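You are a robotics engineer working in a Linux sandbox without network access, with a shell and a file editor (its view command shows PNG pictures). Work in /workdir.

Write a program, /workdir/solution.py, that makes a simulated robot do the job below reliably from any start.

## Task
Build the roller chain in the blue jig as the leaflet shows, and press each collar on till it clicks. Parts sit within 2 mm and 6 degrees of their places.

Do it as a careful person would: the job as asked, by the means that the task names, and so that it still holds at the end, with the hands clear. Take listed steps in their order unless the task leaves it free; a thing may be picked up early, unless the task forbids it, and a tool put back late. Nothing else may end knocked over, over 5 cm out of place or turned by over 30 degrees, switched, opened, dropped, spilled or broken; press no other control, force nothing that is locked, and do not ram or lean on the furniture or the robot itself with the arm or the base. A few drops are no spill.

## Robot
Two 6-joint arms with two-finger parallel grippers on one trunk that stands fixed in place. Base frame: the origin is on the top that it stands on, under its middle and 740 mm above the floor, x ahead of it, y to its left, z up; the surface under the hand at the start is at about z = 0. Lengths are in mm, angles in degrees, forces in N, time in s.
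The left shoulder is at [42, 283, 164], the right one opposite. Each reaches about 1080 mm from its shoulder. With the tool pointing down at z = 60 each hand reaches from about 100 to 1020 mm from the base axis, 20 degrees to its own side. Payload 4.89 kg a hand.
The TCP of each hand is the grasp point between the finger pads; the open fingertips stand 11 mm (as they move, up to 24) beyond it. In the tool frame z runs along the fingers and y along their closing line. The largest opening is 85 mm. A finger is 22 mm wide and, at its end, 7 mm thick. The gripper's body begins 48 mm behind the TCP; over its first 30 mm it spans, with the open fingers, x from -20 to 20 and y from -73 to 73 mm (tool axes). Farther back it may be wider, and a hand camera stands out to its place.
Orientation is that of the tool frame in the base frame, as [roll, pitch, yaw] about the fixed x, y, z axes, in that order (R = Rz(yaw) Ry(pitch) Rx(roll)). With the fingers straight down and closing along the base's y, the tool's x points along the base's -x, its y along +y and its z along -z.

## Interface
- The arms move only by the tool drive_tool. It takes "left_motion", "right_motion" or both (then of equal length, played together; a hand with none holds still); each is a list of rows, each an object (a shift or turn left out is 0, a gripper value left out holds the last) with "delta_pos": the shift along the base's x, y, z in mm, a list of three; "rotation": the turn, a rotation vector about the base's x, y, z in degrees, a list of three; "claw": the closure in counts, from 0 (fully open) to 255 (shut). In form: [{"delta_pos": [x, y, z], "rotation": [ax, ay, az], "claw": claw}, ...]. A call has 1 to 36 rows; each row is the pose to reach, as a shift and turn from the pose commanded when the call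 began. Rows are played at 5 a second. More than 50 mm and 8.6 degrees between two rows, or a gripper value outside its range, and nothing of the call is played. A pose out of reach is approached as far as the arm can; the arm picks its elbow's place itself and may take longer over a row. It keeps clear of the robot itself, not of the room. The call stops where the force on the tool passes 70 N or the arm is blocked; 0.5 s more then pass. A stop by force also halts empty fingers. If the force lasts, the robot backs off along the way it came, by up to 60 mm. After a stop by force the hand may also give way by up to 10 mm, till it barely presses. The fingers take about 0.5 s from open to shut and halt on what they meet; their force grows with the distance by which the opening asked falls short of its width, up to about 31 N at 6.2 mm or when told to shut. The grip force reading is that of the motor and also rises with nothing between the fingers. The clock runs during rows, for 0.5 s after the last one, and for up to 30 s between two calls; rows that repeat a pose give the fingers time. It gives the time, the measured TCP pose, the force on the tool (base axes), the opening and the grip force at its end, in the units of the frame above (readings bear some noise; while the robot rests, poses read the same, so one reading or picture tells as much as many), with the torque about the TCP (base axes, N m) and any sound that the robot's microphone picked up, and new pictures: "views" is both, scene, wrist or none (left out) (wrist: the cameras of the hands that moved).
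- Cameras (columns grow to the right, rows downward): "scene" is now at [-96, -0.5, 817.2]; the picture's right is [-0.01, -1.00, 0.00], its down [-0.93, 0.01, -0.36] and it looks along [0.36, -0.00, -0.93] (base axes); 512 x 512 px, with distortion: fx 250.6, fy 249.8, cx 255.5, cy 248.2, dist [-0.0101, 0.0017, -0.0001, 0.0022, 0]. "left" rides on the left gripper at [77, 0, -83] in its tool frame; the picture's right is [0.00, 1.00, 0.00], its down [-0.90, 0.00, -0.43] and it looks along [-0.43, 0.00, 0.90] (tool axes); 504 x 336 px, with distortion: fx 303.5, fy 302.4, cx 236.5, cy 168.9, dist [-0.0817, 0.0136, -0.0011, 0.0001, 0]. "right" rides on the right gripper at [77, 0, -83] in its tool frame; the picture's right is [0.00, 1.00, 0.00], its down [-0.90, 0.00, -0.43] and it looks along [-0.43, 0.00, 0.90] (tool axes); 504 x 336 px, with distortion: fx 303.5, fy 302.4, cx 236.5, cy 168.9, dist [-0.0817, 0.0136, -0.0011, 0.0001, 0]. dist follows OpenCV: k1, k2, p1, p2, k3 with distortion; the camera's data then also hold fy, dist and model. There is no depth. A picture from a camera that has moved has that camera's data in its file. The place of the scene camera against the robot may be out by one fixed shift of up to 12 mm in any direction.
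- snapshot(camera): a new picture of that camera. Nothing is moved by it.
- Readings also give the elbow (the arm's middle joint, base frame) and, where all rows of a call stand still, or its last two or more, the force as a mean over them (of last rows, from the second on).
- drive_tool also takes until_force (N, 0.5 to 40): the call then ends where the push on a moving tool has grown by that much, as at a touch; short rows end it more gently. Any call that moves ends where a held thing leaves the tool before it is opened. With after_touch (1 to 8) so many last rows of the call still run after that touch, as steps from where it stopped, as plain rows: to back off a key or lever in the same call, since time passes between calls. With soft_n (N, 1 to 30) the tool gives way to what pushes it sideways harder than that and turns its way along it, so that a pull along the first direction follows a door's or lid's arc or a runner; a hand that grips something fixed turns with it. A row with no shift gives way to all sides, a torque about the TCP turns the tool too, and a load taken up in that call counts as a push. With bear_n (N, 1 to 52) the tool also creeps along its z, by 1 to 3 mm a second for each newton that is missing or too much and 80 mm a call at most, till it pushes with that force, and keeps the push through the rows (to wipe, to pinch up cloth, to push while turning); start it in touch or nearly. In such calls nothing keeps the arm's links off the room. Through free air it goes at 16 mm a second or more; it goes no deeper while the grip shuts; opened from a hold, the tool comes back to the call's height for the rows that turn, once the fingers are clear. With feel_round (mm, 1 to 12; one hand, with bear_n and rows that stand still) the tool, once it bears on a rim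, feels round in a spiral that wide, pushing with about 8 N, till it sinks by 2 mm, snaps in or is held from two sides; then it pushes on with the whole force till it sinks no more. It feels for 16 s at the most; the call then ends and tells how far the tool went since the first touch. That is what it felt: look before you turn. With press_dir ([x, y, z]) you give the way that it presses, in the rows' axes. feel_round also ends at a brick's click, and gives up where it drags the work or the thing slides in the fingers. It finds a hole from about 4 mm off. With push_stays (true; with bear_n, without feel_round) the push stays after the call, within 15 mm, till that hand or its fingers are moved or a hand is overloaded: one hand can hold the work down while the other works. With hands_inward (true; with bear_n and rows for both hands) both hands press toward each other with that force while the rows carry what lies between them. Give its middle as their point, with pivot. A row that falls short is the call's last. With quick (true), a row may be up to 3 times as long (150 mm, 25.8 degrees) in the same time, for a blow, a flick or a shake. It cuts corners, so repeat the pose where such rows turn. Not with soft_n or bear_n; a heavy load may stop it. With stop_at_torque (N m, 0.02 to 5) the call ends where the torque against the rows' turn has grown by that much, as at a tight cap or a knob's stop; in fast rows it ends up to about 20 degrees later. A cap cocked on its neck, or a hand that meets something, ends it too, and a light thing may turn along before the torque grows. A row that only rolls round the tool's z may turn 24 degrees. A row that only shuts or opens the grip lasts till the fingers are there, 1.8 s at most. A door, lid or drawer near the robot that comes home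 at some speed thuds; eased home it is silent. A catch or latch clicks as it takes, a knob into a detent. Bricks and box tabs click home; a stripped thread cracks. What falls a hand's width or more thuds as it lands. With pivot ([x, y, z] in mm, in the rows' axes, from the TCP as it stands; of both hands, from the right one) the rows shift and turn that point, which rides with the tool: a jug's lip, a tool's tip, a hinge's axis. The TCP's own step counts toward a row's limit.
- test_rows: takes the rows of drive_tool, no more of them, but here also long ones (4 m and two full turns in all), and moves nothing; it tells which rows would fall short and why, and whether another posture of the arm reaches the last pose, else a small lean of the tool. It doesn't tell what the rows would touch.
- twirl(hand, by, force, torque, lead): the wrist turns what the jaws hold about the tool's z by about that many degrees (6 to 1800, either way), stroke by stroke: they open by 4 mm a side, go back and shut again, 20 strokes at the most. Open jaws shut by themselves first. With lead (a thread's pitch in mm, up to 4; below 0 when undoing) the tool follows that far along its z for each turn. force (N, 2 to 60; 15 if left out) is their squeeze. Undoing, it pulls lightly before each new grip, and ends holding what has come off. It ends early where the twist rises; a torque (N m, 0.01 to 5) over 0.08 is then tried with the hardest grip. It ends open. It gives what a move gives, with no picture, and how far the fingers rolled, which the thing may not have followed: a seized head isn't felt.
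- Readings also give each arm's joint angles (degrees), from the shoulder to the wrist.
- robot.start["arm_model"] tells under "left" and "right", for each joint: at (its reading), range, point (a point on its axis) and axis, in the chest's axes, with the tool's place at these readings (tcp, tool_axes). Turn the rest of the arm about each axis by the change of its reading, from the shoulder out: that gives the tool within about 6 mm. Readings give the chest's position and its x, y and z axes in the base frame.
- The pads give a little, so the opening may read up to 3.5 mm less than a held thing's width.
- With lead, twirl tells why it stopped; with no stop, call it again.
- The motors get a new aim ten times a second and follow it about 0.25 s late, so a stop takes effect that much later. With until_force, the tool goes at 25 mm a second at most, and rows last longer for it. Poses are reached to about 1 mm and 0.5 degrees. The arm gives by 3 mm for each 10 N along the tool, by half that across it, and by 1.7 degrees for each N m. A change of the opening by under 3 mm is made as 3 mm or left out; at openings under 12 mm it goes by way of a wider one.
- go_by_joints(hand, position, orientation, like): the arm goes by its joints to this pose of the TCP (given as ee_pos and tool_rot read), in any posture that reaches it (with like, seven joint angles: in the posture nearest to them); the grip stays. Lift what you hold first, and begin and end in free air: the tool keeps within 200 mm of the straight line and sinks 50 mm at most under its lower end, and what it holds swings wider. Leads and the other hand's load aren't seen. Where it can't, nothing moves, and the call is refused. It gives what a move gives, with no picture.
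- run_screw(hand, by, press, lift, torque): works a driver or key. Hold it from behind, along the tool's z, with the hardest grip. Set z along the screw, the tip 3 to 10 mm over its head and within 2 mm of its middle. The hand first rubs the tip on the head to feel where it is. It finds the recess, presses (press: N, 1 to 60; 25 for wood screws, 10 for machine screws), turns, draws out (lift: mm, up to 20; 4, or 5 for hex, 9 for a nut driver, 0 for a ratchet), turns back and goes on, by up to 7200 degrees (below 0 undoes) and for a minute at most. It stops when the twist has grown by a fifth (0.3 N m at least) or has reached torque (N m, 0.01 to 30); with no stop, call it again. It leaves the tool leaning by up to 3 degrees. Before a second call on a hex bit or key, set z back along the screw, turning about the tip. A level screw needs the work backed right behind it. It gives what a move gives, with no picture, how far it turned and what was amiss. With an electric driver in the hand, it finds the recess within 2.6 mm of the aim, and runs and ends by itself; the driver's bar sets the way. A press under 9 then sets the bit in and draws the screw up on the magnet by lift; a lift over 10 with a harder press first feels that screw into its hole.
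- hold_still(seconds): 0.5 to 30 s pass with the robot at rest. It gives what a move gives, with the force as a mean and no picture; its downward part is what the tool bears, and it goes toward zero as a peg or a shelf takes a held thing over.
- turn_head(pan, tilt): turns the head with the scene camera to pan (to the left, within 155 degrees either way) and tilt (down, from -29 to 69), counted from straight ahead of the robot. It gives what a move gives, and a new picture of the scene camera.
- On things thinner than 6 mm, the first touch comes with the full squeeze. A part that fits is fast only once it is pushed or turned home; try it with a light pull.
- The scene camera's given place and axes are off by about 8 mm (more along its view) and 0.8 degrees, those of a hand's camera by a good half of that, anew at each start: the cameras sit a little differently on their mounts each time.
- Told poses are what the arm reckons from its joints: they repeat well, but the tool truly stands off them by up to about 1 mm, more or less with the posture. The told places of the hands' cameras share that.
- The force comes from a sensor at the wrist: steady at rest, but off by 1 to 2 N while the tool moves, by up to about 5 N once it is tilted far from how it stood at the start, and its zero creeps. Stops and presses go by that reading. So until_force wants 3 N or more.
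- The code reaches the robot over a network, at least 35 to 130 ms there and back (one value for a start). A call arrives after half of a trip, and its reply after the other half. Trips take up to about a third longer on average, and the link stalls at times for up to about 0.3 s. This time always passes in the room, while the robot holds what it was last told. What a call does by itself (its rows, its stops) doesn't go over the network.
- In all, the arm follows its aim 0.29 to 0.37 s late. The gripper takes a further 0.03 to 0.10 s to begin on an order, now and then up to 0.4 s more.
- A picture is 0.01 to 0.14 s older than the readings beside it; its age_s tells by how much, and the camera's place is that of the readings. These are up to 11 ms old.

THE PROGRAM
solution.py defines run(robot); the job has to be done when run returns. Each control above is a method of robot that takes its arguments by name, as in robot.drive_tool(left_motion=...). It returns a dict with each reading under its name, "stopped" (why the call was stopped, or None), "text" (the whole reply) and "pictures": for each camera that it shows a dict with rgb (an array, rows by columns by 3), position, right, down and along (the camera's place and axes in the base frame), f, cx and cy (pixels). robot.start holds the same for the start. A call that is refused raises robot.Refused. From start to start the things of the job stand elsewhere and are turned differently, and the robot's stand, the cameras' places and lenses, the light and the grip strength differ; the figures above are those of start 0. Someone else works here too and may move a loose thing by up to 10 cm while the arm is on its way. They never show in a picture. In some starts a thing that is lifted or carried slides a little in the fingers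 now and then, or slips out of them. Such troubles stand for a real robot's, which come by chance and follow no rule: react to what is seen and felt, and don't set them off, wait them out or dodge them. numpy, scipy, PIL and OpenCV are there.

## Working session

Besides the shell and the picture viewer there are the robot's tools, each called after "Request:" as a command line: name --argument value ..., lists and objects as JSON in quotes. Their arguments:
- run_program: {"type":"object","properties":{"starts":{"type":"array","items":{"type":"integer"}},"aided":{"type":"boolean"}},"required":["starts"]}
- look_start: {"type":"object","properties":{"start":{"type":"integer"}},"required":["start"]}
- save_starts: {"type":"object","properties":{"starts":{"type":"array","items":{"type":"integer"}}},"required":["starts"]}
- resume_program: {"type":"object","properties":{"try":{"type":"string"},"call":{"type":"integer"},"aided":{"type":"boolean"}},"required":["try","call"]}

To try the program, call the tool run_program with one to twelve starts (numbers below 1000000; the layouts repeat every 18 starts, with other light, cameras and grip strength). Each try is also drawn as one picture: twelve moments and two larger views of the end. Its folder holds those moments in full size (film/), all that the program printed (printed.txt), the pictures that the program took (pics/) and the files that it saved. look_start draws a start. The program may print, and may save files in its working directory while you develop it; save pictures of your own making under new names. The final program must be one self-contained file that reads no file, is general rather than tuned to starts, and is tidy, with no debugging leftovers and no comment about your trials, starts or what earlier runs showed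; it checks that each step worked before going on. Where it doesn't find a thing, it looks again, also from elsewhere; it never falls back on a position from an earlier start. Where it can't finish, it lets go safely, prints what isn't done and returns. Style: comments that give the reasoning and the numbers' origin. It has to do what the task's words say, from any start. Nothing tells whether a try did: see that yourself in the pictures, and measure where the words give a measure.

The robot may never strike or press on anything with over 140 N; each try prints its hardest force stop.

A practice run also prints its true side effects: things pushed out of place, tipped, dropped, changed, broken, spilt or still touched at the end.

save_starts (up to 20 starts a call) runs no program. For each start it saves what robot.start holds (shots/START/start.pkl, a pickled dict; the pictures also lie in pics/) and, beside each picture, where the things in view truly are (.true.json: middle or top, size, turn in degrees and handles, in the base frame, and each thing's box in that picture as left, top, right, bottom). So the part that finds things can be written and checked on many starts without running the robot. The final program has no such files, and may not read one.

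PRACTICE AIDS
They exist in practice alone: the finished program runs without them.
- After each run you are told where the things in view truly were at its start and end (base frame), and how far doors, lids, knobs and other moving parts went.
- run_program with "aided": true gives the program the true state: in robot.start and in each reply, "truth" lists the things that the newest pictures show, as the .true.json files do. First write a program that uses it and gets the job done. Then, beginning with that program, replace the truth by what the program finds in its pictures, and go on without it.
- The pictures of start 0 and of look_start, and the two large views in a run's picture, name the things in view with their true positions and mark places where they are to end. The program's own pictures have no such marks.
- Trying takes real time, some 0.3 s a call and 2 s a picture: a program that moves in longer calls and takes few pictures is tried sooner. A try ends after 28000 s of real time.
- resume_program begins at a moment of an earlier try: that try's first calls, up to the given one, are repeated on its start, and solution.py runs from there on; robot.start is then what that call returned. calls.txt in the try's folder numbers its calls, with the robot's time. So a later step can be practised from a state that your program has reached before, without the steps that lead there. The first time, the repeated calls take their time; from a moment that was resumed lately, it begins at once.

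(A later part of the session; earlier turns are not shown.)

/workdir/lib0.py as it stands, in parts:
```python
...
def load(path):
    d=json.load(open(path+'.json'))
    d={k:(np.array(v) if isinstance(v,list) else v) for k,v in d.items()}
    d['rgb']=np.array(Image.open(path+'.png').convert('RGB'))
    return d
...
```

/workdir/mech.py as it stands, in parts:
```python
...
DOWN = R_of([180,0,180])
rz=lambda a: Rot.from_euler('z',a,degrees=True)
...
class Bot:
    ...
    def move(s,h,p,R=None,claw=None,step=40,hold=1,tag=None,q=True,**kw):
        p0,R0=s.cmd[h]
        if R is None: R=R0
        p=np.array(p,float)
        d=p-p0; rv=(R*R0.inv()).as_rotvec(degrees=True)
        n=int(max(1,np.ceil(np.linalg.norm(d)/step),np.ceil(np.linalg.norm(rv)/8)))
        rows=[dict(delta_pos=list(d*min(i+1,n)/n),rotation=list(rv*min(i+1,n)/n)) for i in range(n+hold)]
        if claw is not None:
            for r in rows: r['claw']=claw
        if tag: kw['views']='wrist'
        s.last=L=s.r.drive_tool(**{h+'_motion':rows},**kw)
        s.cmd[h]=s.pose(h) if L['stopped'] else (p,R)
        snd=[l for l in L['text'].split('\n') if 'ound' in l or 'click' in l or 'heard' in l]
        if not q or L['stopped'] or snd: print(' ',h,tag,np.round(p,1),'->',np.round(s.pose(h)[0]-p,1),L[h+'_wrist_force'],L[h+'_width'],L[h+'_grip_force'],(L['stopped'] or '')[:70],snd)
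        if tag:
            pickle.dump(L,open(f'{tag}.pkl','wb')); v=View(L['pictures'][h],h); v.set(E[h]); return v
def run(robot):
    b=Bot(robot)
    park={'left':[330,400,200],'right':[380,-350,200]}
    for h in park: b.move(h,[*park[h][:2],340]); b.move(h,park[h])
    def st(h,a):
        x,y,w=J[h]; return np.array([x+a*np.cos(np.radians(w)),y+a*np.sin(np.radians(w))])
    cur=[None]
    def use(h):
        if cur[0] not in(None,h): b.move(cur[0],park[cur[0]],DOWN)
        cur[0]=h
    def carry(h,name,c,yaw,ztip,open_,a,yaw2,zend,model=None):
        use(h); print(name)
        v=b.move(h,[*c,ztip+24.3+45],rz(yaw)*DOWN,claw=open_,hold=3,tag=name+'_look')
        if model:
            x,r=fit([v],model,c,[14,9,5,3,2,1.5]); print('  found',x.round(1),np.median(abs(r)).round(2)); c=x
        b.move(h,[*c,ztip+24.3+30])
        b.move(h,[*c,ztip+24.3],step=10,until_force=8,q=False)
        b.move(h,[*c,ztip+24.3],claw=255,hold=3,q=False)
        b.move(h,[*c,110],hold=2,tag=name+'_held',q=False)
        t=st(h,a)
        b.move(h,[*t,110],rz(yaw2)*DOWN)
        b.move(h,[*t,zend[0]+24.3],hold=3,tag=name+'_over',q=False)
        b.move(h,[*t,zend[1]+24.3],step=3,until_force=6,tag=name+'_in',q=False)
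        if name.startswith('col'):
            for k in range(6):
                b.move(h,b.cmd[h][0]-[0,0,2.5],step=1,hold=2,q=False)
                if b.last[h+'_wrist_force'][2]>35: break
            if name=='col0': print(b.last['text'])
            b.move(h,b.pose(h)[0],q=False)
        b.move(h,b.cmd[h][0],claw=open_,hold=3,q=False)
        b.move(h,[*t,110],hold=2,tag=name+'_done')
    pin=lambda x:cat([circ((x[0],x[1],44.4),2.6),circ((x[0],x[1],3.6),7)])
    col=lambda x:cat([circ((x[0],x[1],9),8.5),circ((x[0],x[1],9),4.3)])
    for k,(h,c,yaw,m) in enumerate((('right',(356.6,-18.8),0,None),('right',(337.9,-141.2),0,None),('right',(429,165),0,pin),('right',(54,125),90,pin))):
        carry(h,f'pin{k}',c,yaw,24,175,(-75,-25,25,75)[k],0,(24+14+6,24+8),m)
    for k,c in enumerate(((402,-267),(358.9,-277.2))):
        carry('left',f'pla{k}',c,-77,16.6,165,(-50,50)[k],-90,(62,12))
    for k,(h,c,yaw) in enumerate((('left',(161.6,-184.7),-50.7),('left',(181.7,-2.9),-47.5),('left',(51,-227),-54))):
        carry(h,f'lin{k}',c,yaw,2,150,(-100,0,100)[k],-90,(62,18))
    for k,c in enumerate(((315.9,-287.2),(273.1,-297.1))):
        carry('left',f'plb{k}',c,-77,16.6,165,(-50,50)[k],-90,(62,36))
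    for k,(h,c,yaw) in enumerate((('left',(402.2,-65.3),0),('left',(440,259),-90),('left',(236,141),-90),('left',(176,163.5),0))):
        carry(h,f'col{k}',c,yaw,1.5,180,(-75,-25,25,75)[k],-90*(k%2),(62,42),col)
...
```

```bash
cd /workdir/runs/004_start0; cut -c1-210 printed.txt | sed -n 1,48p
```

```text
pin0
  right None [356.6 -18.8  48.3] -> [0.2 0.3 0. ] [-0.1, -0.2, 0.3] 27.2 0.1  []
  right None [356.6 -18.8  48.3] -> [0.2 0.3 0. ] [-0.2, -0.3, 0.5] 8.0 31.2  []
  right pin0_held [356.6 -18.8 110. ] -> [-0.5  0.  -0.3] [0.2, -0.1, -0.2] 8.0 30.8  []
  right pin0_over [ 264.9 -114.7   68.3] -> [0.4 0.1 0.1] [0.0, 0.1, -0.1] 8.0 31.3  []
  right pin0_in [ 264.9 -114.7   56.3] -> [0.1 0.1 3.8] [0.0, 0.2, 0.2] 8.0 30.8 stopped in row 5 (right hand): the force on the tool changed by as muc []
  right None [ 265.  -114.6   60.1] -> [0.  0.  1.1] [0.1, 0.4, 0.1] 26.4 0.0  []
pin1
  right None [ 337.9 -141.2   48.3] -> [0.1 0.1 0.3] [0.4, 0.4, 0.4] 26.4 0.0  []
  right None [ 337.9 -141.2   48.3] -> [0.  0.2 0.3] [0.4, 0.1, 0.2] 8.0 30.8  []
  right pin1_held [ 337.9 -141.2  110. ] -> [0.3 0.2 0.5] [-0.1, 0.4, -0.4] 8.0 31.3  []
  right pin1_over [264.8 -64.7  68.3] -> [ 0.2 -0.2  0.9] [0.5, 0.0, 0.1] 8.0 30.6  []
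  right pin1_in [264.8 -64.7  56.3] -> [ 0.3 -0.1  2.2] [0.1, -0.1, 0.6] 8.0 30.6 stopped in row 5 (right hand): the force on the tool changed by as muc []
  right None [265.1 -64.8  58.5] -> [0. 0. 0.] [0.0, 0.0, 0.3] 26.8 0.1  []
pin2
  found [428.7 164.9] 0.12
  right None [428.7 164.9  48.3] -> [ 0.3 -0.   0. ] [0.3, -0.3, 0.7] 26.8 0.0  []
  right None [428.7 164.9  48.3] -> [ 0.3 -0.   0.2] [0.0, -0.5, 0.8] 8.0 30.8  []
  right pin2_held [428.7 164.9 110. ] -> [-0.2 -0.4  0.1] [0.2, -0.1, -0.3] 8.0 30.8  []
  right pin2_over [264.6 -14.7  68.3] -> [-0.1 -0.4 -0.2] [0.3, -0.3, 0.3] 8.0 30.7  []
  right pin2_in [264.6 -14.7  56.3] -> [ 0.3 -0.1  1.9] [-0.1, -0.3, 0.5] 8.0 30.5 stopped in row 5 (right hand): the force on the tool changed by as muc []
  right None [264.9 -14.8  58.2] -> [0. 0. 0.] [0.3, -0.5, 0.1] 26.8 0.0  []
pin3
  found [ 55.8 125.3] 0.15
  right None [ 55.8 125.3  48.3] -> [-0.2 -0.1 -0.3] [0.2, 0.0, 0.3] 26.8 0.1  []
  right None [ 55.8 125.3  48.3] -> [-0.2 -0.1 -0.3] [0.3, -0.2, 0.3] 8.0 30.6  []
  right pin3_held [ 55.8 125.3 110. ] -> [-0.5 -0.4 -0.1] [0.3, 0.0, -0.3] 8.0 30.4  []
  right pin3_over [264.5  35.3  68.3] -> [-0.2  0.1 -0.1] [0.2, -0.3, 0.3] 8.0 30.9  []
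  right pin3_in [264.5  35.3  56.3] -> [ 0.6 -0.1  4.2] [0.7, -0.4, -0.2] 8.0 30.6 stopped in row 5 (right hand): the force on the tool changed by as muc []
  right None [265.1  35.2  60.5] -> [ 0.   0.  -0.1] [0.6, 0.1, 0.3] 26.8 0.1  []
pla0
  left None [ 402.  -267.    40.9] -> [-2.  17.4 47.2] [-0.4, 0.9, 0.1] 30.4 0.0  []
  left None [ 402.  -267.    40.9] -> [-2.  17.4 47.2] [-0.3, 0.7, 0.0] 0.0 24.8  []
  left pla0_held [ 402. -267.  110.] -> [-1.7 17.7 47.3] [-0.2, 0.8, -0.1] 0.0 25.0  []
  left pla0_over [265.2 -89.9  86.3] -> [-2.  17.7 47.1] [-0.6, -0.3, -0.6] 0.0 24.4  []
  left pla0_in [265.2 -89.9  36.3] -> [-1.9 17.3 47.1] [-0.6, -0.1, -0.7] 0.0 25.7  []
  left None [265.2 -89.9  36.3] -> [-1.9 17.3 47.1] [-0.5, -0.1, -0.7] 30.0 0.0  []
pla1
  left None [ 358.9 -277.2   40.9] -> [-1.3 17.1 65.1] [0.1, 0.6, -1.5] 30.0 0.0 stopped in row 3 (left hand): the force on the tool changed by as much []
  left None [ 358.9 -277.2   40.9] -> [-2.2 13.5 48.1] [-3.2, 2.5, 0.8] 0.0 25.1  []
  left pla1_held [ 358.9 -277.2  110. ] -> [-3.8 18.1 38.1] [-5.6, 14.6, -20.2] 0.0 25.4  []
  left pla1_over [265.1  10.1  86.3] -> [-2.2 14.1 48.2] [-0.3, -0.2, -0.7] 0.0 25.4  []
  left pla1_in [265.1  10.1  36.3] -> [-1.3 13.6 47.9] [-0.3, -0.6, -0.8] 0.0 24.6  []
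  left None [265.1  10.1  36.3] -> [-1.4 13.6 47.9] [-0.2, -0.6, -0.6] 30.0 0.1  []
lin0
  left None [ 161.6 -184.7   26.3] -> [ 4.  24.6 95.4] [-0.5, -0.4, -0.5] 34.8 0.1  []
  left None [ 161.6 -184.7   26.3] -> [ 4.  24.6 95.4] [-0.4, -0.2, -0.7] 0.0 24.7  []
  left lin0_held [ 161.6 -184.7  110. ] -> [ 3.5 24.8 94.9] [-0.1, -0.5, -0.6] 0.0 24.8  []
```

```bash
cd /workdir/runs/004_start0; python3 -c "
import pickle,numpy as np
from PIL import Image
L=pickle.load(open('pla0_look.pkl','rb')); print(L['text'][-900:]); print([k for k in L])
ims=[pickle.load(open(f'{n}.pkl','rb'))['pictures']['right']['rgb'][90:330,130:350] for n in ('pin0_held','pin0_over','pin0_in','pin1_over','pin1_in','pin3_over','pin3_in','pin3_done')]
W=Image.fromarray(np.vstack([np.hstack(ims[:4]),np.hstack(ims[4:])]))
W.resize((W.width*7//4,W.height*7//4),Image.BICUBIC).save('/workdir/v/a.png')"
```

```text
pos: [400.2, -249.5, 88.8]
left_tool_rot: [-179.8, -0.1, 104.9]
left_wrist_force: [-0.3, 0.6, 0.5]
left_wrist_torque: [-0.09, -0.04, 0.01]
left_width: 30.4
left_grip_force: 0.1
left_joint angles: [52.7, 41.0, 0.0, 72.1, 112.9, 89.9, -22.3]
left_elbow: [222.8, 193.8, 485.0]
left hand out of reach, approached as far as the arm can: row 18 (row 18: the arm would meet the other arm; short by 18.0 mm and 2.0 degrees)
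right_ee_pos: [379.5, -350.2, 199.6]
right_tool_rot: [-179.9, 0.3, -179.9]
right_wrist_force: [0.2, -0.4, 0.1]
right_wrist_torque: [0.06, 0.03, 0.0]
right_width: 26.8
right_grip_force: 0.0
right_joint angles: [-11.8, -25.0, 0.0, 131.0, 106.3, 90.0, -11.9]
right_elbow: [-114.0, -376.2, 549.1]
left joints allow a turn about the tool's z of: [150.0, -190.0]
chest position: [0.0, -0.2, 164.0]
chest axes: [[1.0, 0.0, 0.0], [0.0, 1.0, 0.0], [0.0, 0.0, 1.0]]
head pan, tilt: [-0.5, 68.8]
['stopped', 'text', 'time', 'left_ee_pos', 'left_tool_rot', 'left_wrist_force', 'left_wrist_torque', 'left_width', 'left_grip_force', 'left_joint angles', 'left_elbow', 'left hand out of reach, approached as far as the arm can', 'right_ee_pos', 'right_tool_rot', 'right_wrist_force', 'right_wrist_torque', 'right_width', 'right_grip_force', 'right_joint angles', 'right_elbow', "left joints allow a turn about the tool's z of", 'chest position', 'chest axes', 'head pan, tilt', 'pictures']
```

View /workdir/v/a.png

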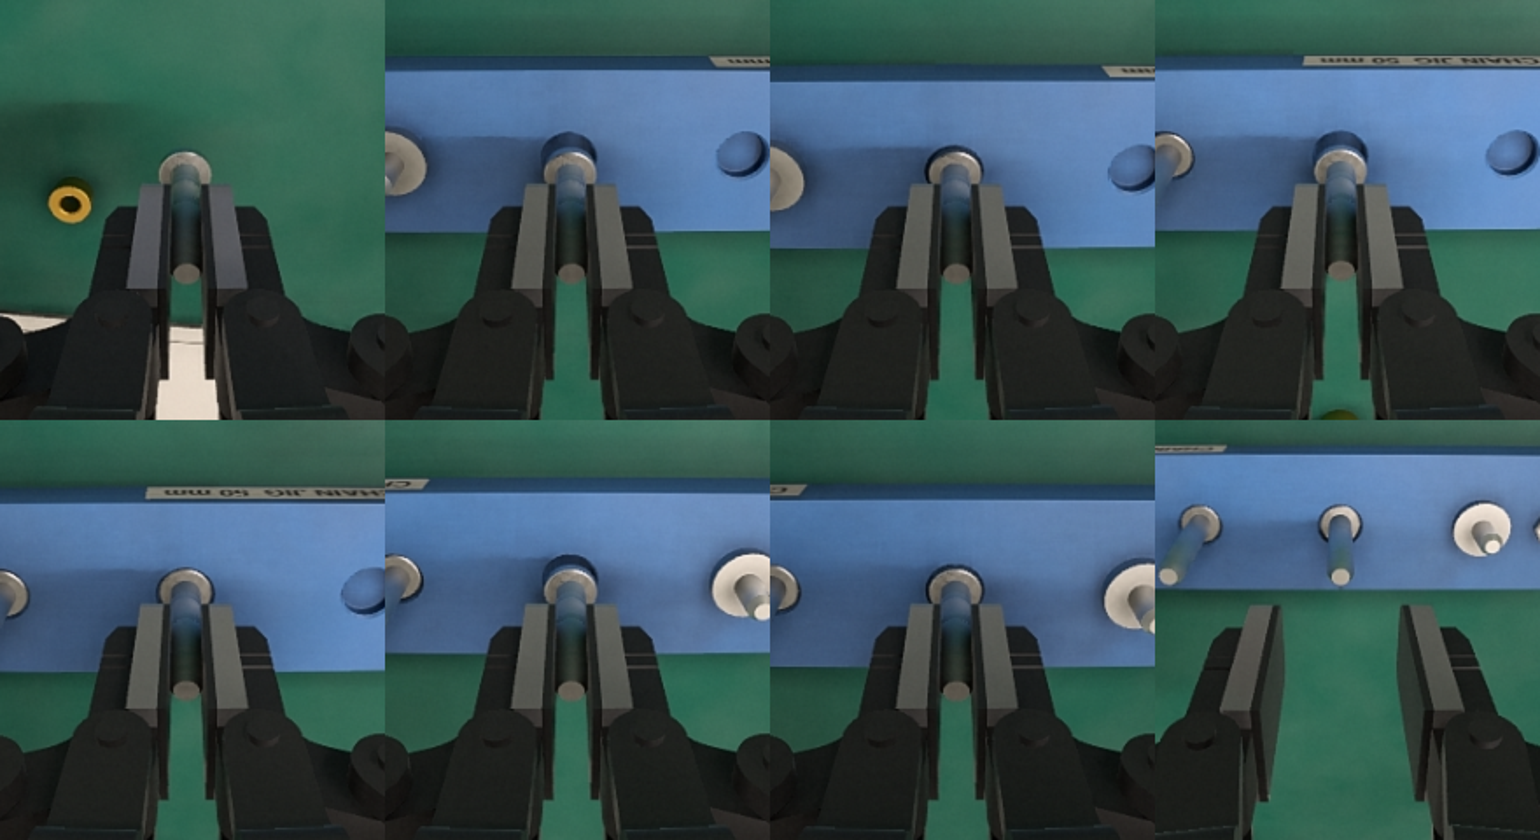

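```bash
cd /workdir; python3 - <<'EOF'
s=open('mech.py').read()
s=s.replace("park={'left':[330,400,200],'right':[380,-350,200]}","park={'left':[294,92,620],'right':[294,-92,620]}")
s=s.replace("    for h in park: b.move(h,[*park[h][:2],340]); b.move(h,park[h])\n","    b.move('right',[300,-92,300]); b.move('right',park['right'],q=False); print(b.last['right_joint angles']); b.move('left',[300,50,150])\n")
s=s.replace("        carry(h,f'pin{k}'","        if 0: carry(h,f'pin{k}'")
s=s.replace("if L['stopped'] else (p,R)","if L['stopped'] or 'out of reach' in L['text'] else (p,R)")
s=s.replace("or 'heard' in l]","or 'heard' in l or 'reach' in l]")
s=s.replace("        use(h); print(name)\n","        use(h); print(name); b.move(h,[*c,110],rz(yaw)*DOWN,claw=open_)\n")
open('mech.py','w').write(s)
EOF
cat lib1.py mech.py > solution.py; sed -n 43,45p runs/004_start0/calls.txt
```

```text
43 76.2 s drive_tool
44 77.7 s drive_tool
45 80.7 s drive_tool
```

Request:
resume_program --try "004_start0" --call 44

```text
start 0: the program ran to its end; ended at 353 s after 153 calls; force stops 0; side effects: none; picture: runs/005_start0/film.png
truly, at the start (base frame, mm): outer plate middle [273.0, -297.0, 18.0], turned -77.0 degrees; chain pin middle [357.0, -19.0, 22.0], turned -155.0 degrees; outer plate middle [316.0, -287.0, 18.0], turned -77.0 degrees; chain pin middle [429.0, 165.0, 22.0], turned 30.0 degrees; outer plate middle [359.0, -277.0, 18.0], turned -77.0 degrees; chain pin middle [338.0, -141.0, 22.0], turned 100.0 degrees; outer plate middle [402.0, -267.0, 18.0], turned -77.0 degrees; roller link middle [162.0, -185.0, 10.0], turned -51.0 degrees; roller link middle [182.0, -3.0, 10.0], turned -48.0 degrees; roller link middle [51.0, -227.0, 10.0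], turned -54.0 degrees; collar middle [402.0, -65.0, 5.0], turned -98.0 degrees; collar middle [440.0, 259.0, 5.0], turned 131.0 degrees; leaflet middle [571.0, -7.0, 133.0], turned -95.0 degrees; white pin board middle [315.0, 205.0, 9.0], turned -90.0 degrees; sanding pad middle [375.0, 385.0, 13.0]; plate rest middle [338.0, -282.0, 8.0], turned -77.0 degrees
truly, at the end (base frame, mm): chain pin middle [265.0, 35.0, 32.0], turned 123.0 degrees; outer plate middle [265.0, 10.0, 38.0], turned -90.0 degrees; chain pin middle [265.0, -115.0, 32.0], turned -153.0 degrees; outer plate middle [265.0, -90.0, 40.0], turned -90.0 degrees; chain pin middle [265.0, -15.0, 32.0], turned 28.0 degrees; outer plate middle [265.0, 10.0, 16.0], turned -90.0 degrees; chain pin middle [265.0, -65.0, 32.0], turned 101.0 degrees; outer plate middle [265.0, -90.0, 16.0], turned -90.0 degrees; roller link middle [265.0, -140.0, 28.0], turned -90.0 degrees; roller link middle [265.0, -40.0, 28.0], turned -90.0 degrees; roller link middle [51.0, -227.0, 10.0], turned -54.0 degrees; collar middle [265.0, -115.0, 48.0], turned -103.0 degrees; collar middle [266.0, -65.0, 48.0], turned 134.0 degrees; collar middle [265.0, -15.0, 49.0], turned 103.0 degrees; collar middle [265.0, 35.0, 47.0], turned -45.0 degrees; white pin board middle [315.0, 205.0, 9.0], turned -90.0 degrees
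 30.6  []
  left None [266.2 -65.9  66.2] -> [ 0.   0.3 -0.4] [0.3, 0.0, 0.2] 25.6 0.0  []
col2
  found [237.  144.2] 0.15
  left None [237.  144.2  25.8] -> [-0.1 -0.1  0. ] [0.0, 0.0, 0.1] 25.6 0.0  []
  left None [237.  144.2  25.8] -> [-0.1 -0.1  0. ] [0.2, 0.5, 0.3] 16.7 30.8  []
  left col2_held [237.  144.2 110. ] -> [-0.1  0.2 -0.3] [-0.2, -0.6, -0.4] 16.7 31.3  []
  left col2_over [265.1 -14.9  86.3] -> [ 0.2  0.6 -0.3] [-0.3, 0.1, -0.4] 16.7 30.2  []
  left col2_in [265.1 -14.9  66.3] -> [ 0.2 -0.4  3. ] [-0.5, -0.3, 1.5] 16.7 30.9 stopped in row 8 (left hand): the force on the tool changed by as much []
  left None [265.3 -15.3  66.8] -> [ 0.2 -0.2  2.4] [-0.7, 0.3, 5.7] 16.7 30.8  []
  left None [265.3 -15.3  64.3] -> [ 0.5 -0.4  4.7] [-2.4, 0.2, 13.4] 16.7 31.1  []
  left None [265.3 -15.3  61.8] -> [ 0.9 -0.7  6.8] [-2.0, 1.5, 17.4] 16.3 30.0  []
  left None [265.3 -15.3  59.3] -> [ 1.2 -0.5  7.4] [-1.4, 1.4, 20.3] 16.3 30.4  []
  left None [265.3 -15.3  56.8] -> [ 1.2 -0.7  9.3] [-2.7, 2.9, 26.2] 16.3 31.1  []
  left None [265.3 -15.3  54.3] -> [ 1.3 -0.7 11.7] [-3.6, 3.9, 31.4] 16.3 30.9  []
  left None [266.6 -16.   66. ] -> [0.2 0.  0.9] [-1.4, 0.9, 3.6] 16.3 30.8  []
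  left None [266.6 -16.   66. ] -> [-0.1  0.  -0.2] [-0.7, -0.2, 0.6] 25.6 0.2  []
col3
  found [177.1 165.4] 0.29
  left None [177.1 165.4  25.8] -> [0.2 0.3 0. ] [-0.1, -0.1, -0.4] 25.6 0.1  []
  left None [177.1 165.4  25.8] -> [ 0.2  0.3 -0.1] [-0.2, -0.2, 0.1] 16.3 30.4  []
  left col3_held [177.1 165.4 110. ] -> [-0.1  0.1 -0.1] [0.3, 0.3, -0.8] 16.3 30.4  []
  left col3_over [265.1  35.1  86.3] -> [ 0.2 -0.3  0.1] [-0.8, -0.2, 0.5] 16.3 30.8  []
  left col3_in [265.1  35.1  66.3] -> [ 0.5 -0.6  2.7] [-0.8, -0.3, 1.1] 16.3 30.5 stopped in row 8 (left hand): the force on the tool changed by as much []
  left None [265.6  34.5  66.5] -> [ 0.2 -0.2  2.4] [-1.2, 0.1, 5.2] 16.3 30.6  []
  left None [265.6  34.5  64. ] -> [ 0.7 -0.5  4.7] [-2.4, 1.5, 13.7] 16.3 31.3  []
  left None [265.6  34.5  61.5] -> [ 0.7 -0.7  6.7] [-1.5, 0.4, 17.8] 16.3 30.6  []
  left None [265.6  34.5  59. ] -> [ 0.5 -0.7  6.9] [-2.2, 0.4, 18.4] 16.3 30.2  []
  left None [265.6  34.5  56.5] -> [ 0.6 -0.8  6.9] [-2.5, 0.5, 18.8] 16.3 30.5  []
  left None [265.6  34.5  54. ] -> [ 0.4 -1.1  7.7] [-4.5, 1.9, 21.6] 16.3 30.5  ['heard: snap']
  left None [266.   33.4  61.7] -> [-0.2 -0.1  0.3] [-1.9, 0.1, 1.4] 16.3 30.9  []
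  left None [266.   33.4  61.7] -> [-0.2 -0.1  0.3] [-0.6, 0.3, 0.0] 25.3 0.1  []
```

```bash
cd /workdir/runs/005_start0; cut -c1-170 printed.txt | grep -v -E '_held|_over' | sed -n 1,50p;  grep -n -A60 '^col0' printed.txt | grep -E 'left None|heard|_in' | cut -c1-130 | head -12; python3 -c "
import pickle,numpy as np
from PIL import Image
ims=[pickle.load(open(f'{n}.pkl','rb'))['pictures']['left']['rgb'][60:330,130:350] for n in ('pla0_held','pla1_over','pla1_done','lin0_over','lin1_over','plb0_over','plb0_done','col0_held','col0_over','col0_done','col1_over','col3_done')]
W=Image.fromarray(np.vstack([np.hstack(ims[:6]),np.hstack(ims[6:])]))
W.resize((W.width*5//4,W.height*5//4),Image.BICUBIC).save('/workdir/v/a.png')"
```

```text
  right None [294. -92. 620.] -> [ 0.4  0.2 -0.3] [0.3, -0.8, 0.3] 26.8 0.1  []
[35.2, -0.3, 0.0, 46.2, 46.2, 90.2, 35.1]
pla0
  left None [ 402.  -267.    40.9] -> [0.4 0.2 0.2] [0.4, -0.2, 0.3] 30.4 0.1  []
  left None [ 402.  -267.    40.9] -> [0.4 0.2 0.3] [0.2, 0.1, 0.4] 18.4 30.2  []
  left pla0_in [265.2 -89.9  36.3] -> [-0.   0.1  2.8] [0.0, -0.4, 0.3] 18.4 30.7 stopped in row 18 (left hand): the force on the tool changed by as muc []
  left None [265.2 -89.8  39.1] -> [ 0.  -0.1  0. ] [-0.1, -0.2, -0.4] 30.4 0.0  []
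pla1
  left None [ 358.9 -277.2   40.9] -> [ 0.1 -0.2 -0.1] [-0.6, -0.2, -0.4] 30.4 0.1  []
  left None [ 358.9 -277.2   40.9] -> [ 0.1 -0.2 -0. ] [-0.8, -0.3, -0.2] 18.4 30.8  []
  left pla1_in [265.1  10.1  36.3] -> [ 0.3 -0.4  2.7] [-0.3, -1.2, -0.3] 18.4 30.7 stopped in row 18 (left hand): the force on the tool changed by as muc []
  left None [265.4   9.7  39. ] -> [0. 0. 0.] [-0.4, -0.9, -0.1] 30.4 0.1  []
lin0
  left None [ 161.6 -184.7   26.3] -> [0.2 0.2 0.2] [0.0, -0.6, -1.1] 35.1 0.0  []
  left None [ 161.6 -184.7   26.3] -> [0.2 0.3 0.5] [0.2, -0.6, 0.8] 18.1 30.8  []
  left lin0_in [ 265.3 -139.9   42.3] -> [ 0.  -0.4  2.6] [-0.2, 0.0, 0.5] 18.1 30.7 stopped in row 16 (left hand): the force on the tool changed by as muc []
  left None [ 265.3 -140.3   44.9] -> [0. 0. 0.] [-0.3, 0.1, 0.0] 35.1 0.2  []
lin1
  left None [181.7  -2.9  26.3] -> [ 0.2  0.3 -0.1] [0.0, -0.5, -0.3] 35.1 0.1  []
  left None [181.7  -2.9  26.3] -> [0.1 0.4 0.2] [-0.1, 0.9, 0.8] 18.1 30.9  []
  left lin1_in [265.2 -39.9  42.3] -> [0.1 0.1 1.9] [0.2, 0.1, 0.5] 18.1 30.5 stopped in row 16 (left hand): the force on the tool changed by as muc []
  left None [265.2 -39.8  44.2] -> [0. 0. 0.] [0.2, 0.2, -0.3] 35.1 0.1  []
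lin2
  left None [  51. -227.  110.] -> [31.7 28.3  0.2] [-0.5, 0.2, -1.0] 35.1 0.0  ['left hand out of reach, approached as far as the arm can: row 7 (row 7: the arm would me
  left lin2_look [  51.  -227.    71.3] -> [32.2 28.5 39.2] [-0.5, 0.1, -1.1] 35.1 0.0  ['left hand out of reach, approached as far as the arm can: row 1 (row 1: the arm 
  left None [  51.  -227.    56.3] -> [32.2 28.6 54.2] [-0.3, -0.2, -1.2] 35.1 0.1  ['left hand out of reach, approached as far as the arm can: row 1 (row 1: the arm woul
  left None [  51.  -227.    26.3] -> [32.1 28.6 84.2] [-0.1, 0.0, -1.0] 35.1 0.0  ['left hand out of reach, approached as far as the arm can: row 1 (row 1: the arm would
  left None [  51.  -227.    26.3] -> [32.2 28.5 84.1] [-0.2, 0.0, -1.0] 0.0 22.3  ['left hand out of reach, approached as far as the arm can: row 1 (row 1: the arm would
  left lin2_in [265.   60.1  42.3] -> [-0.   0.2  0.5] [-0.6, -0.4, -0.8] 0.0 22.9  []
  left None [265.   60.1  42.3] -> [-0.   0.2  0.5] [-0.4, -0.5, -0.9] 34.8 0.0  []
plb0
  left None [ 315.9 -287.2   40.9] -> [-0.2 -0.4 -0. ] [-0.4, -0.6, -0.3] 30.0 0.0  []
  left None [ 315.9 -287.2   40.9] -> [-0.2 -0.4 -0. ] [-0.6, -0.5, -0.2] 18.4 31.0  []
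  left plb0_in [265.2 -89.9  60.3] -> [ 0.6 -0.5  2.8] [-0.7, 1.0, 4.3] 18.4 31.2  []
  left None [265.2 -89.9  60.3] -> [ 0.5 -0.4  2.8] [0.0, 0.0, -0.6] 30.4 0.1  []
plb1
  left None [ 273.1 -297.1   40.9] -> [-0.1 -0.1  0.3] [0.0, -0.1, -0.2] 30.4 0.0  []
  left None [ 273.1 -297.1   40.9] -> [-0.1 -0.1  0.4] [-0.2, 0.0, 0.1] 18.4 30.9  []
  left plb1_in [265.1  10.1  60.3] -> [ 0.  -0.3  2.9] [-0.1, -0.1, 0.5] 18.4 30.5 stopped in row 10 (left hand): the force on the tool changed by as muc []
  left None [265.1   9.8  63.2] -> [ 0.   0.  -0.1] [-0.1, -0.3, 0.2] 30.4 0.0  []
col0
  found [402.3 -65.5] 0.2
  left None [402.3 -65.5  25.8] -> [ 0.  -0.3  0. ] [-0.7, 0.4, 0.1] 25.3 0.0  []
  left None [402.3 -65.5  25.8] -> [-0.1 -0.3 -0.1] [-0.7, 0.1, -0.1] 16.7 30.9  []
  left col0_in [ 265.2 -114.9   66.3] -> [ 0.4 -0.5  2.9] [-0.1, 0.3, 0.9] 16.7 30.6 stopped in row 8 (left hand): the force on the tool changed by as much []
  left None [ 265.6 -115.4   66.7] -> [ 0.1 -0.2  2.3] [-0.1, 0.5, 5.1] 16.7 31.0  []
  left None [ 265.6 -115.4   64.2] -> [ 0.5 -0.4  4.6] [-1.0, 0.7, 12.1] 16.7 30.6  []
  left None [ 265.6 -115.4   61.7] -> [ 0.7 -0.5  6.7] [-1.1, 1.1, 16.4] 16.7 30.9  []
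  left None [ 265.6 -115.4   59.2] -> [ 0.5 -0.7  7.3] [-0.6, 1.1, 17.7] 16.3 30.7  []
  left None [ 265.6 -115.4   56.7] -> [ 0.8 -0.7  9.4] [-1.3, 2.7, 24.0] 16.3 31.1  []
57-  left None [402.3 -65.5  25.8] -> [ 0.  -0.3  0. ] [-0.7, 0.4, 0.1] 25.3 0.0  []
58-  left None [402.3 -65.5  25.8] -> [-0.1 -0.3 -0.1] [-0.7, 0.1, -0.1] 16.7 30.9  []
61-  left col0_in [ 265.2 -114.9   66.3] -> [ 0.4 -0.5  2.9] [-0.1, 0.3, 0.9] 16.7 30.6 stopped in row 8 (left hand): the force on
62-  left None [ 265.6 -115.4   66.7] -> [ 0.1 -0.2  2.3] [-0.1, 0.5, 5.1] 16.7 31.0  []
63-  left None [ 265.6 -115.4   64.2] -> [ 0.5 -0.4  4.6] [-1.0, 0.7, 12.1] 16.7 30.6  []
64-  left None [ 265.6 -115.4   61.7] -> [ 0.7 -0.5  6.7] [-1.1, 1.1, 16.4] 16.7 30.9  []
65-  left None [ 265.6 -115.4   59.2] -> [ 0.5 -0.7  7.3] [-0.6, 1.1, 17.7] 16.3 30.7  []
66-  left None [ 265.6 -115.4   56.7] -> [ 0.8 -0.7  9.4] [-1.3, 2.7, 24.0] 16.3 31.1  []
67-  left None [ 265.6 -115.4   54.2] -> [ 0.8 -0.8 11.9] [-1.6, 3.8, 28.9] 16.3 31.3  []
91-  left None [ 266.4 -116.2   66.1] -> [0.1 0.2 0.5] [-0.2, 0.4, 3.5] 16.3 31.0  []
92-  left None [ 266.4 -116.2   66.1] -> [-0.3  0.4 -0.3] [0.0, 0.1, 0.7] 25.6 0.0  []
95-  left None [439.6 259.3  25.8] -> [ 0.1  0.1 -0.5] [-0.5, -0.3, 0.5] 25.6 0.1  []
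```

View /workdir/v/a.png

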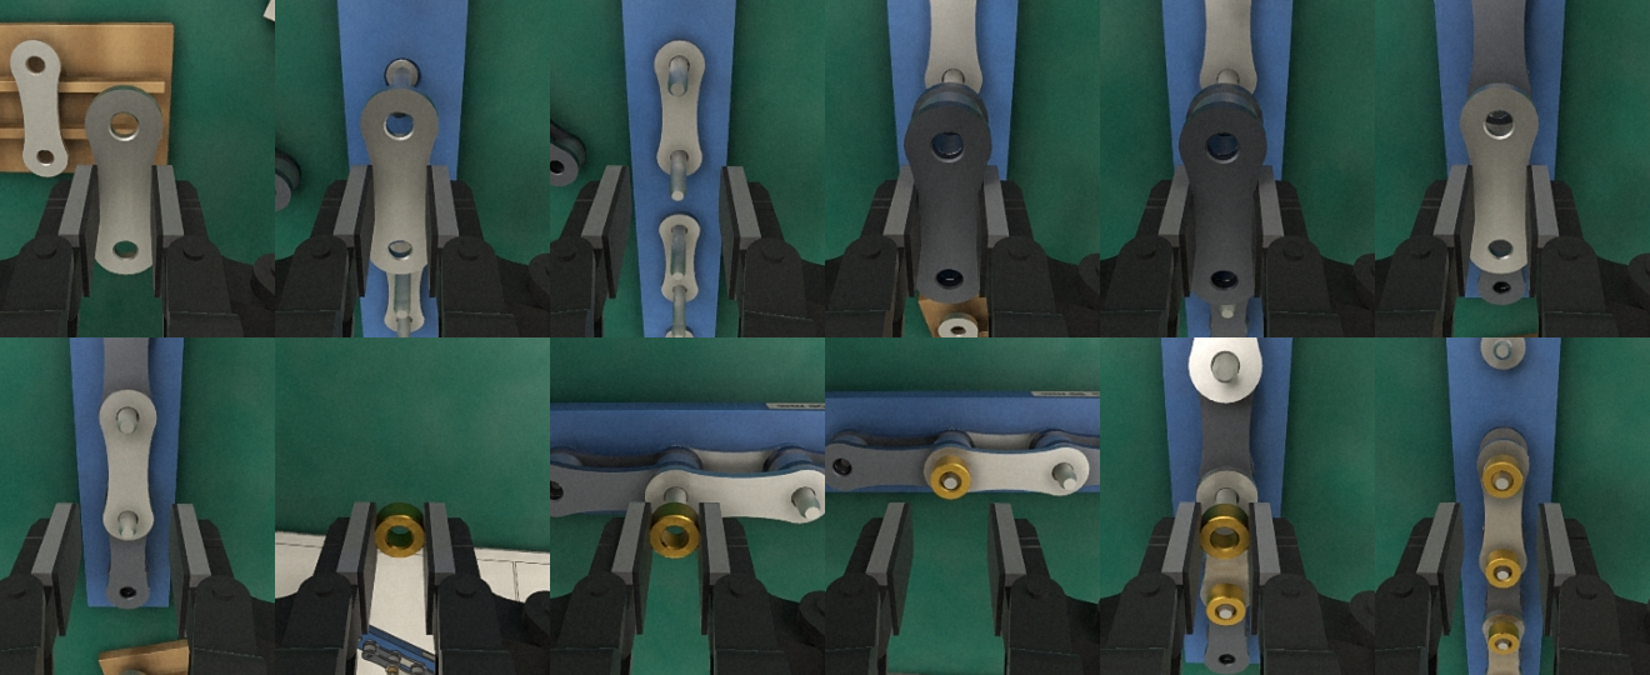

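```bash
mkdir -p /workdir/src; cd /workdir; cat > src/collect.py <<'EOF'
import math, pickle
import cv2
import numpy as np
from scipy.spatial.transform import Rotation

SIDE = {"right": 1, "left": -1}
OTHER = {"right": "left", "left": "right"}
UP = np.array([0.0, 0.0, 1.0])
def turn(axis, d): return Rotation.from_rotvec(np.radians(d) * np.asarray(axis, float)).as_matrix()
def pointing_down(yaw): return turn(UP, yaw) @ np.diag([-1.0, 1.0, -1.0])
def base(h): return np.array([60., -420. * SIDE[h], 0])
def polar(h, p, R):
    d = p - base(h); rho = math.hypot(d[0], d[1]); az = math.degrees(math.atan2(d[1], d[0]))
    th = az - SIDE[h] * math.degrees(math.asin(min(1, 134 / rho)))
    yaw = math.degrees(math.atan2(-R[1, 0], -R[0, 0]))
    return np.array([rho, az, p[2], (yaw - th + 180) % 360 - 180])
def unpolar(h, q):
    th = q[1] - SIDE[h] * math.degrees(math.asin(min(1, 134 / q[0])))
    a = math.radians(q[1])
    return base(h) + [q[0] * math.cos(a), q[0] * math.sin(a), q[2]], pointing_down(th + q[3])
class Bot:
    def __init__(s, robot):
        s.r = robot; s.last = robot.start; s.cmd = {h: s.pose(h) for h in SIDE}
    def pose(s, h): return np.array(s.last[h + '_ee_pos']), Rotation.from_euler('xyz', s.last[h + '_tool_rot'], degrees=True).as_matrix()
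    def go(s, h, p, yaw, views='none'):
        p0, R0 = s.cmd[h]; p = np.array(p, float); R = pointing_down(yaw)
        a, b = polar(h, p0, R0), polar(h, p, R)
        for n in range(1, 80):
            P = [unpolar(h, a + (b - a) * k / n) for k in range(n + 1)]
            if all(np.linalg.norm(P[k + 1][0] - P[k][0]) < 48 and Rotation.from_matrix(P[k + 1][1] @ P[k][1].T).magnitude() < math.radians(8.2) for k in range(n)): break
        P = P[1:] + ([P[-1]] * 2 if views != 'none' else [])
        while P:
            p0, R0 = s.cmd[h]
            rows = [dict(delta_pos=list(x - p0), rotation=list(Rotation.from_matrix(r @ R0.T).as_rotvec(degrees=True))) for x, r in P[:20]]
            s.cmd[h] = P[:20][-1]; P = P[20:]
            s.last = L = s.r.drive_tool(**{h + '_motion': rows}, views='none' if P else views)
            if L['stopped'] or 'out of reach' in L['text']:
                print('SHORT', h, p, yaw, L['stopped'], [l for l in L['text'].split('\n') if 'reach' in l]); s.cmd[h] = s.pose(h); return
    def park(s, h, th):
        s.go(h, base(h) + turn(UP, SIDE[h] * th) @ [380, 134 * SIDE[h], 620], SIDE[h] * th)
def run(robot):
    b = Bot(robot)
    for h in SIDE:
        b.go(h, [*b.cmd[h][0][:2], 400], 0); b.park(h, 0)
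    c = robot.snapshot(camera='scene')['pictures']['scene']
    X, Y = np.meshgrid(np.arange(100, 450, 3.), np.arange(-500, 160, 3.), indexing='ij')
    q = (np.stack([X, Y, 0 * X + 14], -1) - c['position']) @ np.array([c['right'], c['down'], c['along']]).T
    t = cv2.remap(c['rgb'], (c['f'] * q[..., 0] / q[..., 2] + c['cx']).astype('f4'), (c['fy'] * q[..., 1] / q[..., 2] + c['cy']).astype('f4'), 1).astype(float)
    m = (t[..., 2] > 1.5 * t[..., 0]) & (t[..., 2] > 1.2 * t[..., 1])
    n, l, st, ce = cv2.connectedComponentsWithStats(m.astype('u1'))
    k = 1 + np.argmax(st[1:, 4] * (st[1:, 2] > 70)); jx, jy = X[l == k].mean(), Y[l == k].mean(); print('jig', jx, jy)
    for h in ('right', 'left'):
        s = SIDE[h]
        b.go(h, [jx + 60, jy - 60 * s, 300], 0)
        b.go(h, [jx + 20, jy + 20 * s, 190], 0, 'wrist')
        b.go(h, [jx, jy + 40 * s, 110], 90 * s, 'wrist')
        b.go(h, [jx, jy + 20 * s, 110], 180, 'wrist') if h == 'right' else b.go(h, [jx, jy, 110], 180, 'wrist')
        b.go(h, [jx + 20, jy + 20 * s, 110], -90 * s, 'wrist')
        if h == 'right':
            b.go(h, [jx + 150, jy - 280, 250], 0, 'wrist')
            b.go(h, [jx + 150, jy, 250], 0, 'wrist')
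            b.go(h, [150, jy + 130, 250], 130, 'wrist')
            b.go(h, [jx + 100, jy, 350], 0); b.park(h, 0)
        else:
            b.go(h, [jx + 150, jy + 260, 250], 0, 'wrist')
            b.go(h, [jx, jy + 170, 250], 0, 'wrist')
            b.go(h, [jx, max(jy - 150, -300), 250], -30, 'wrist')
            b.go(h, [150, -120, 250], -140, 'wrist')
EOF
cp src/collect.py solution.py
```

```text
(no output)
```

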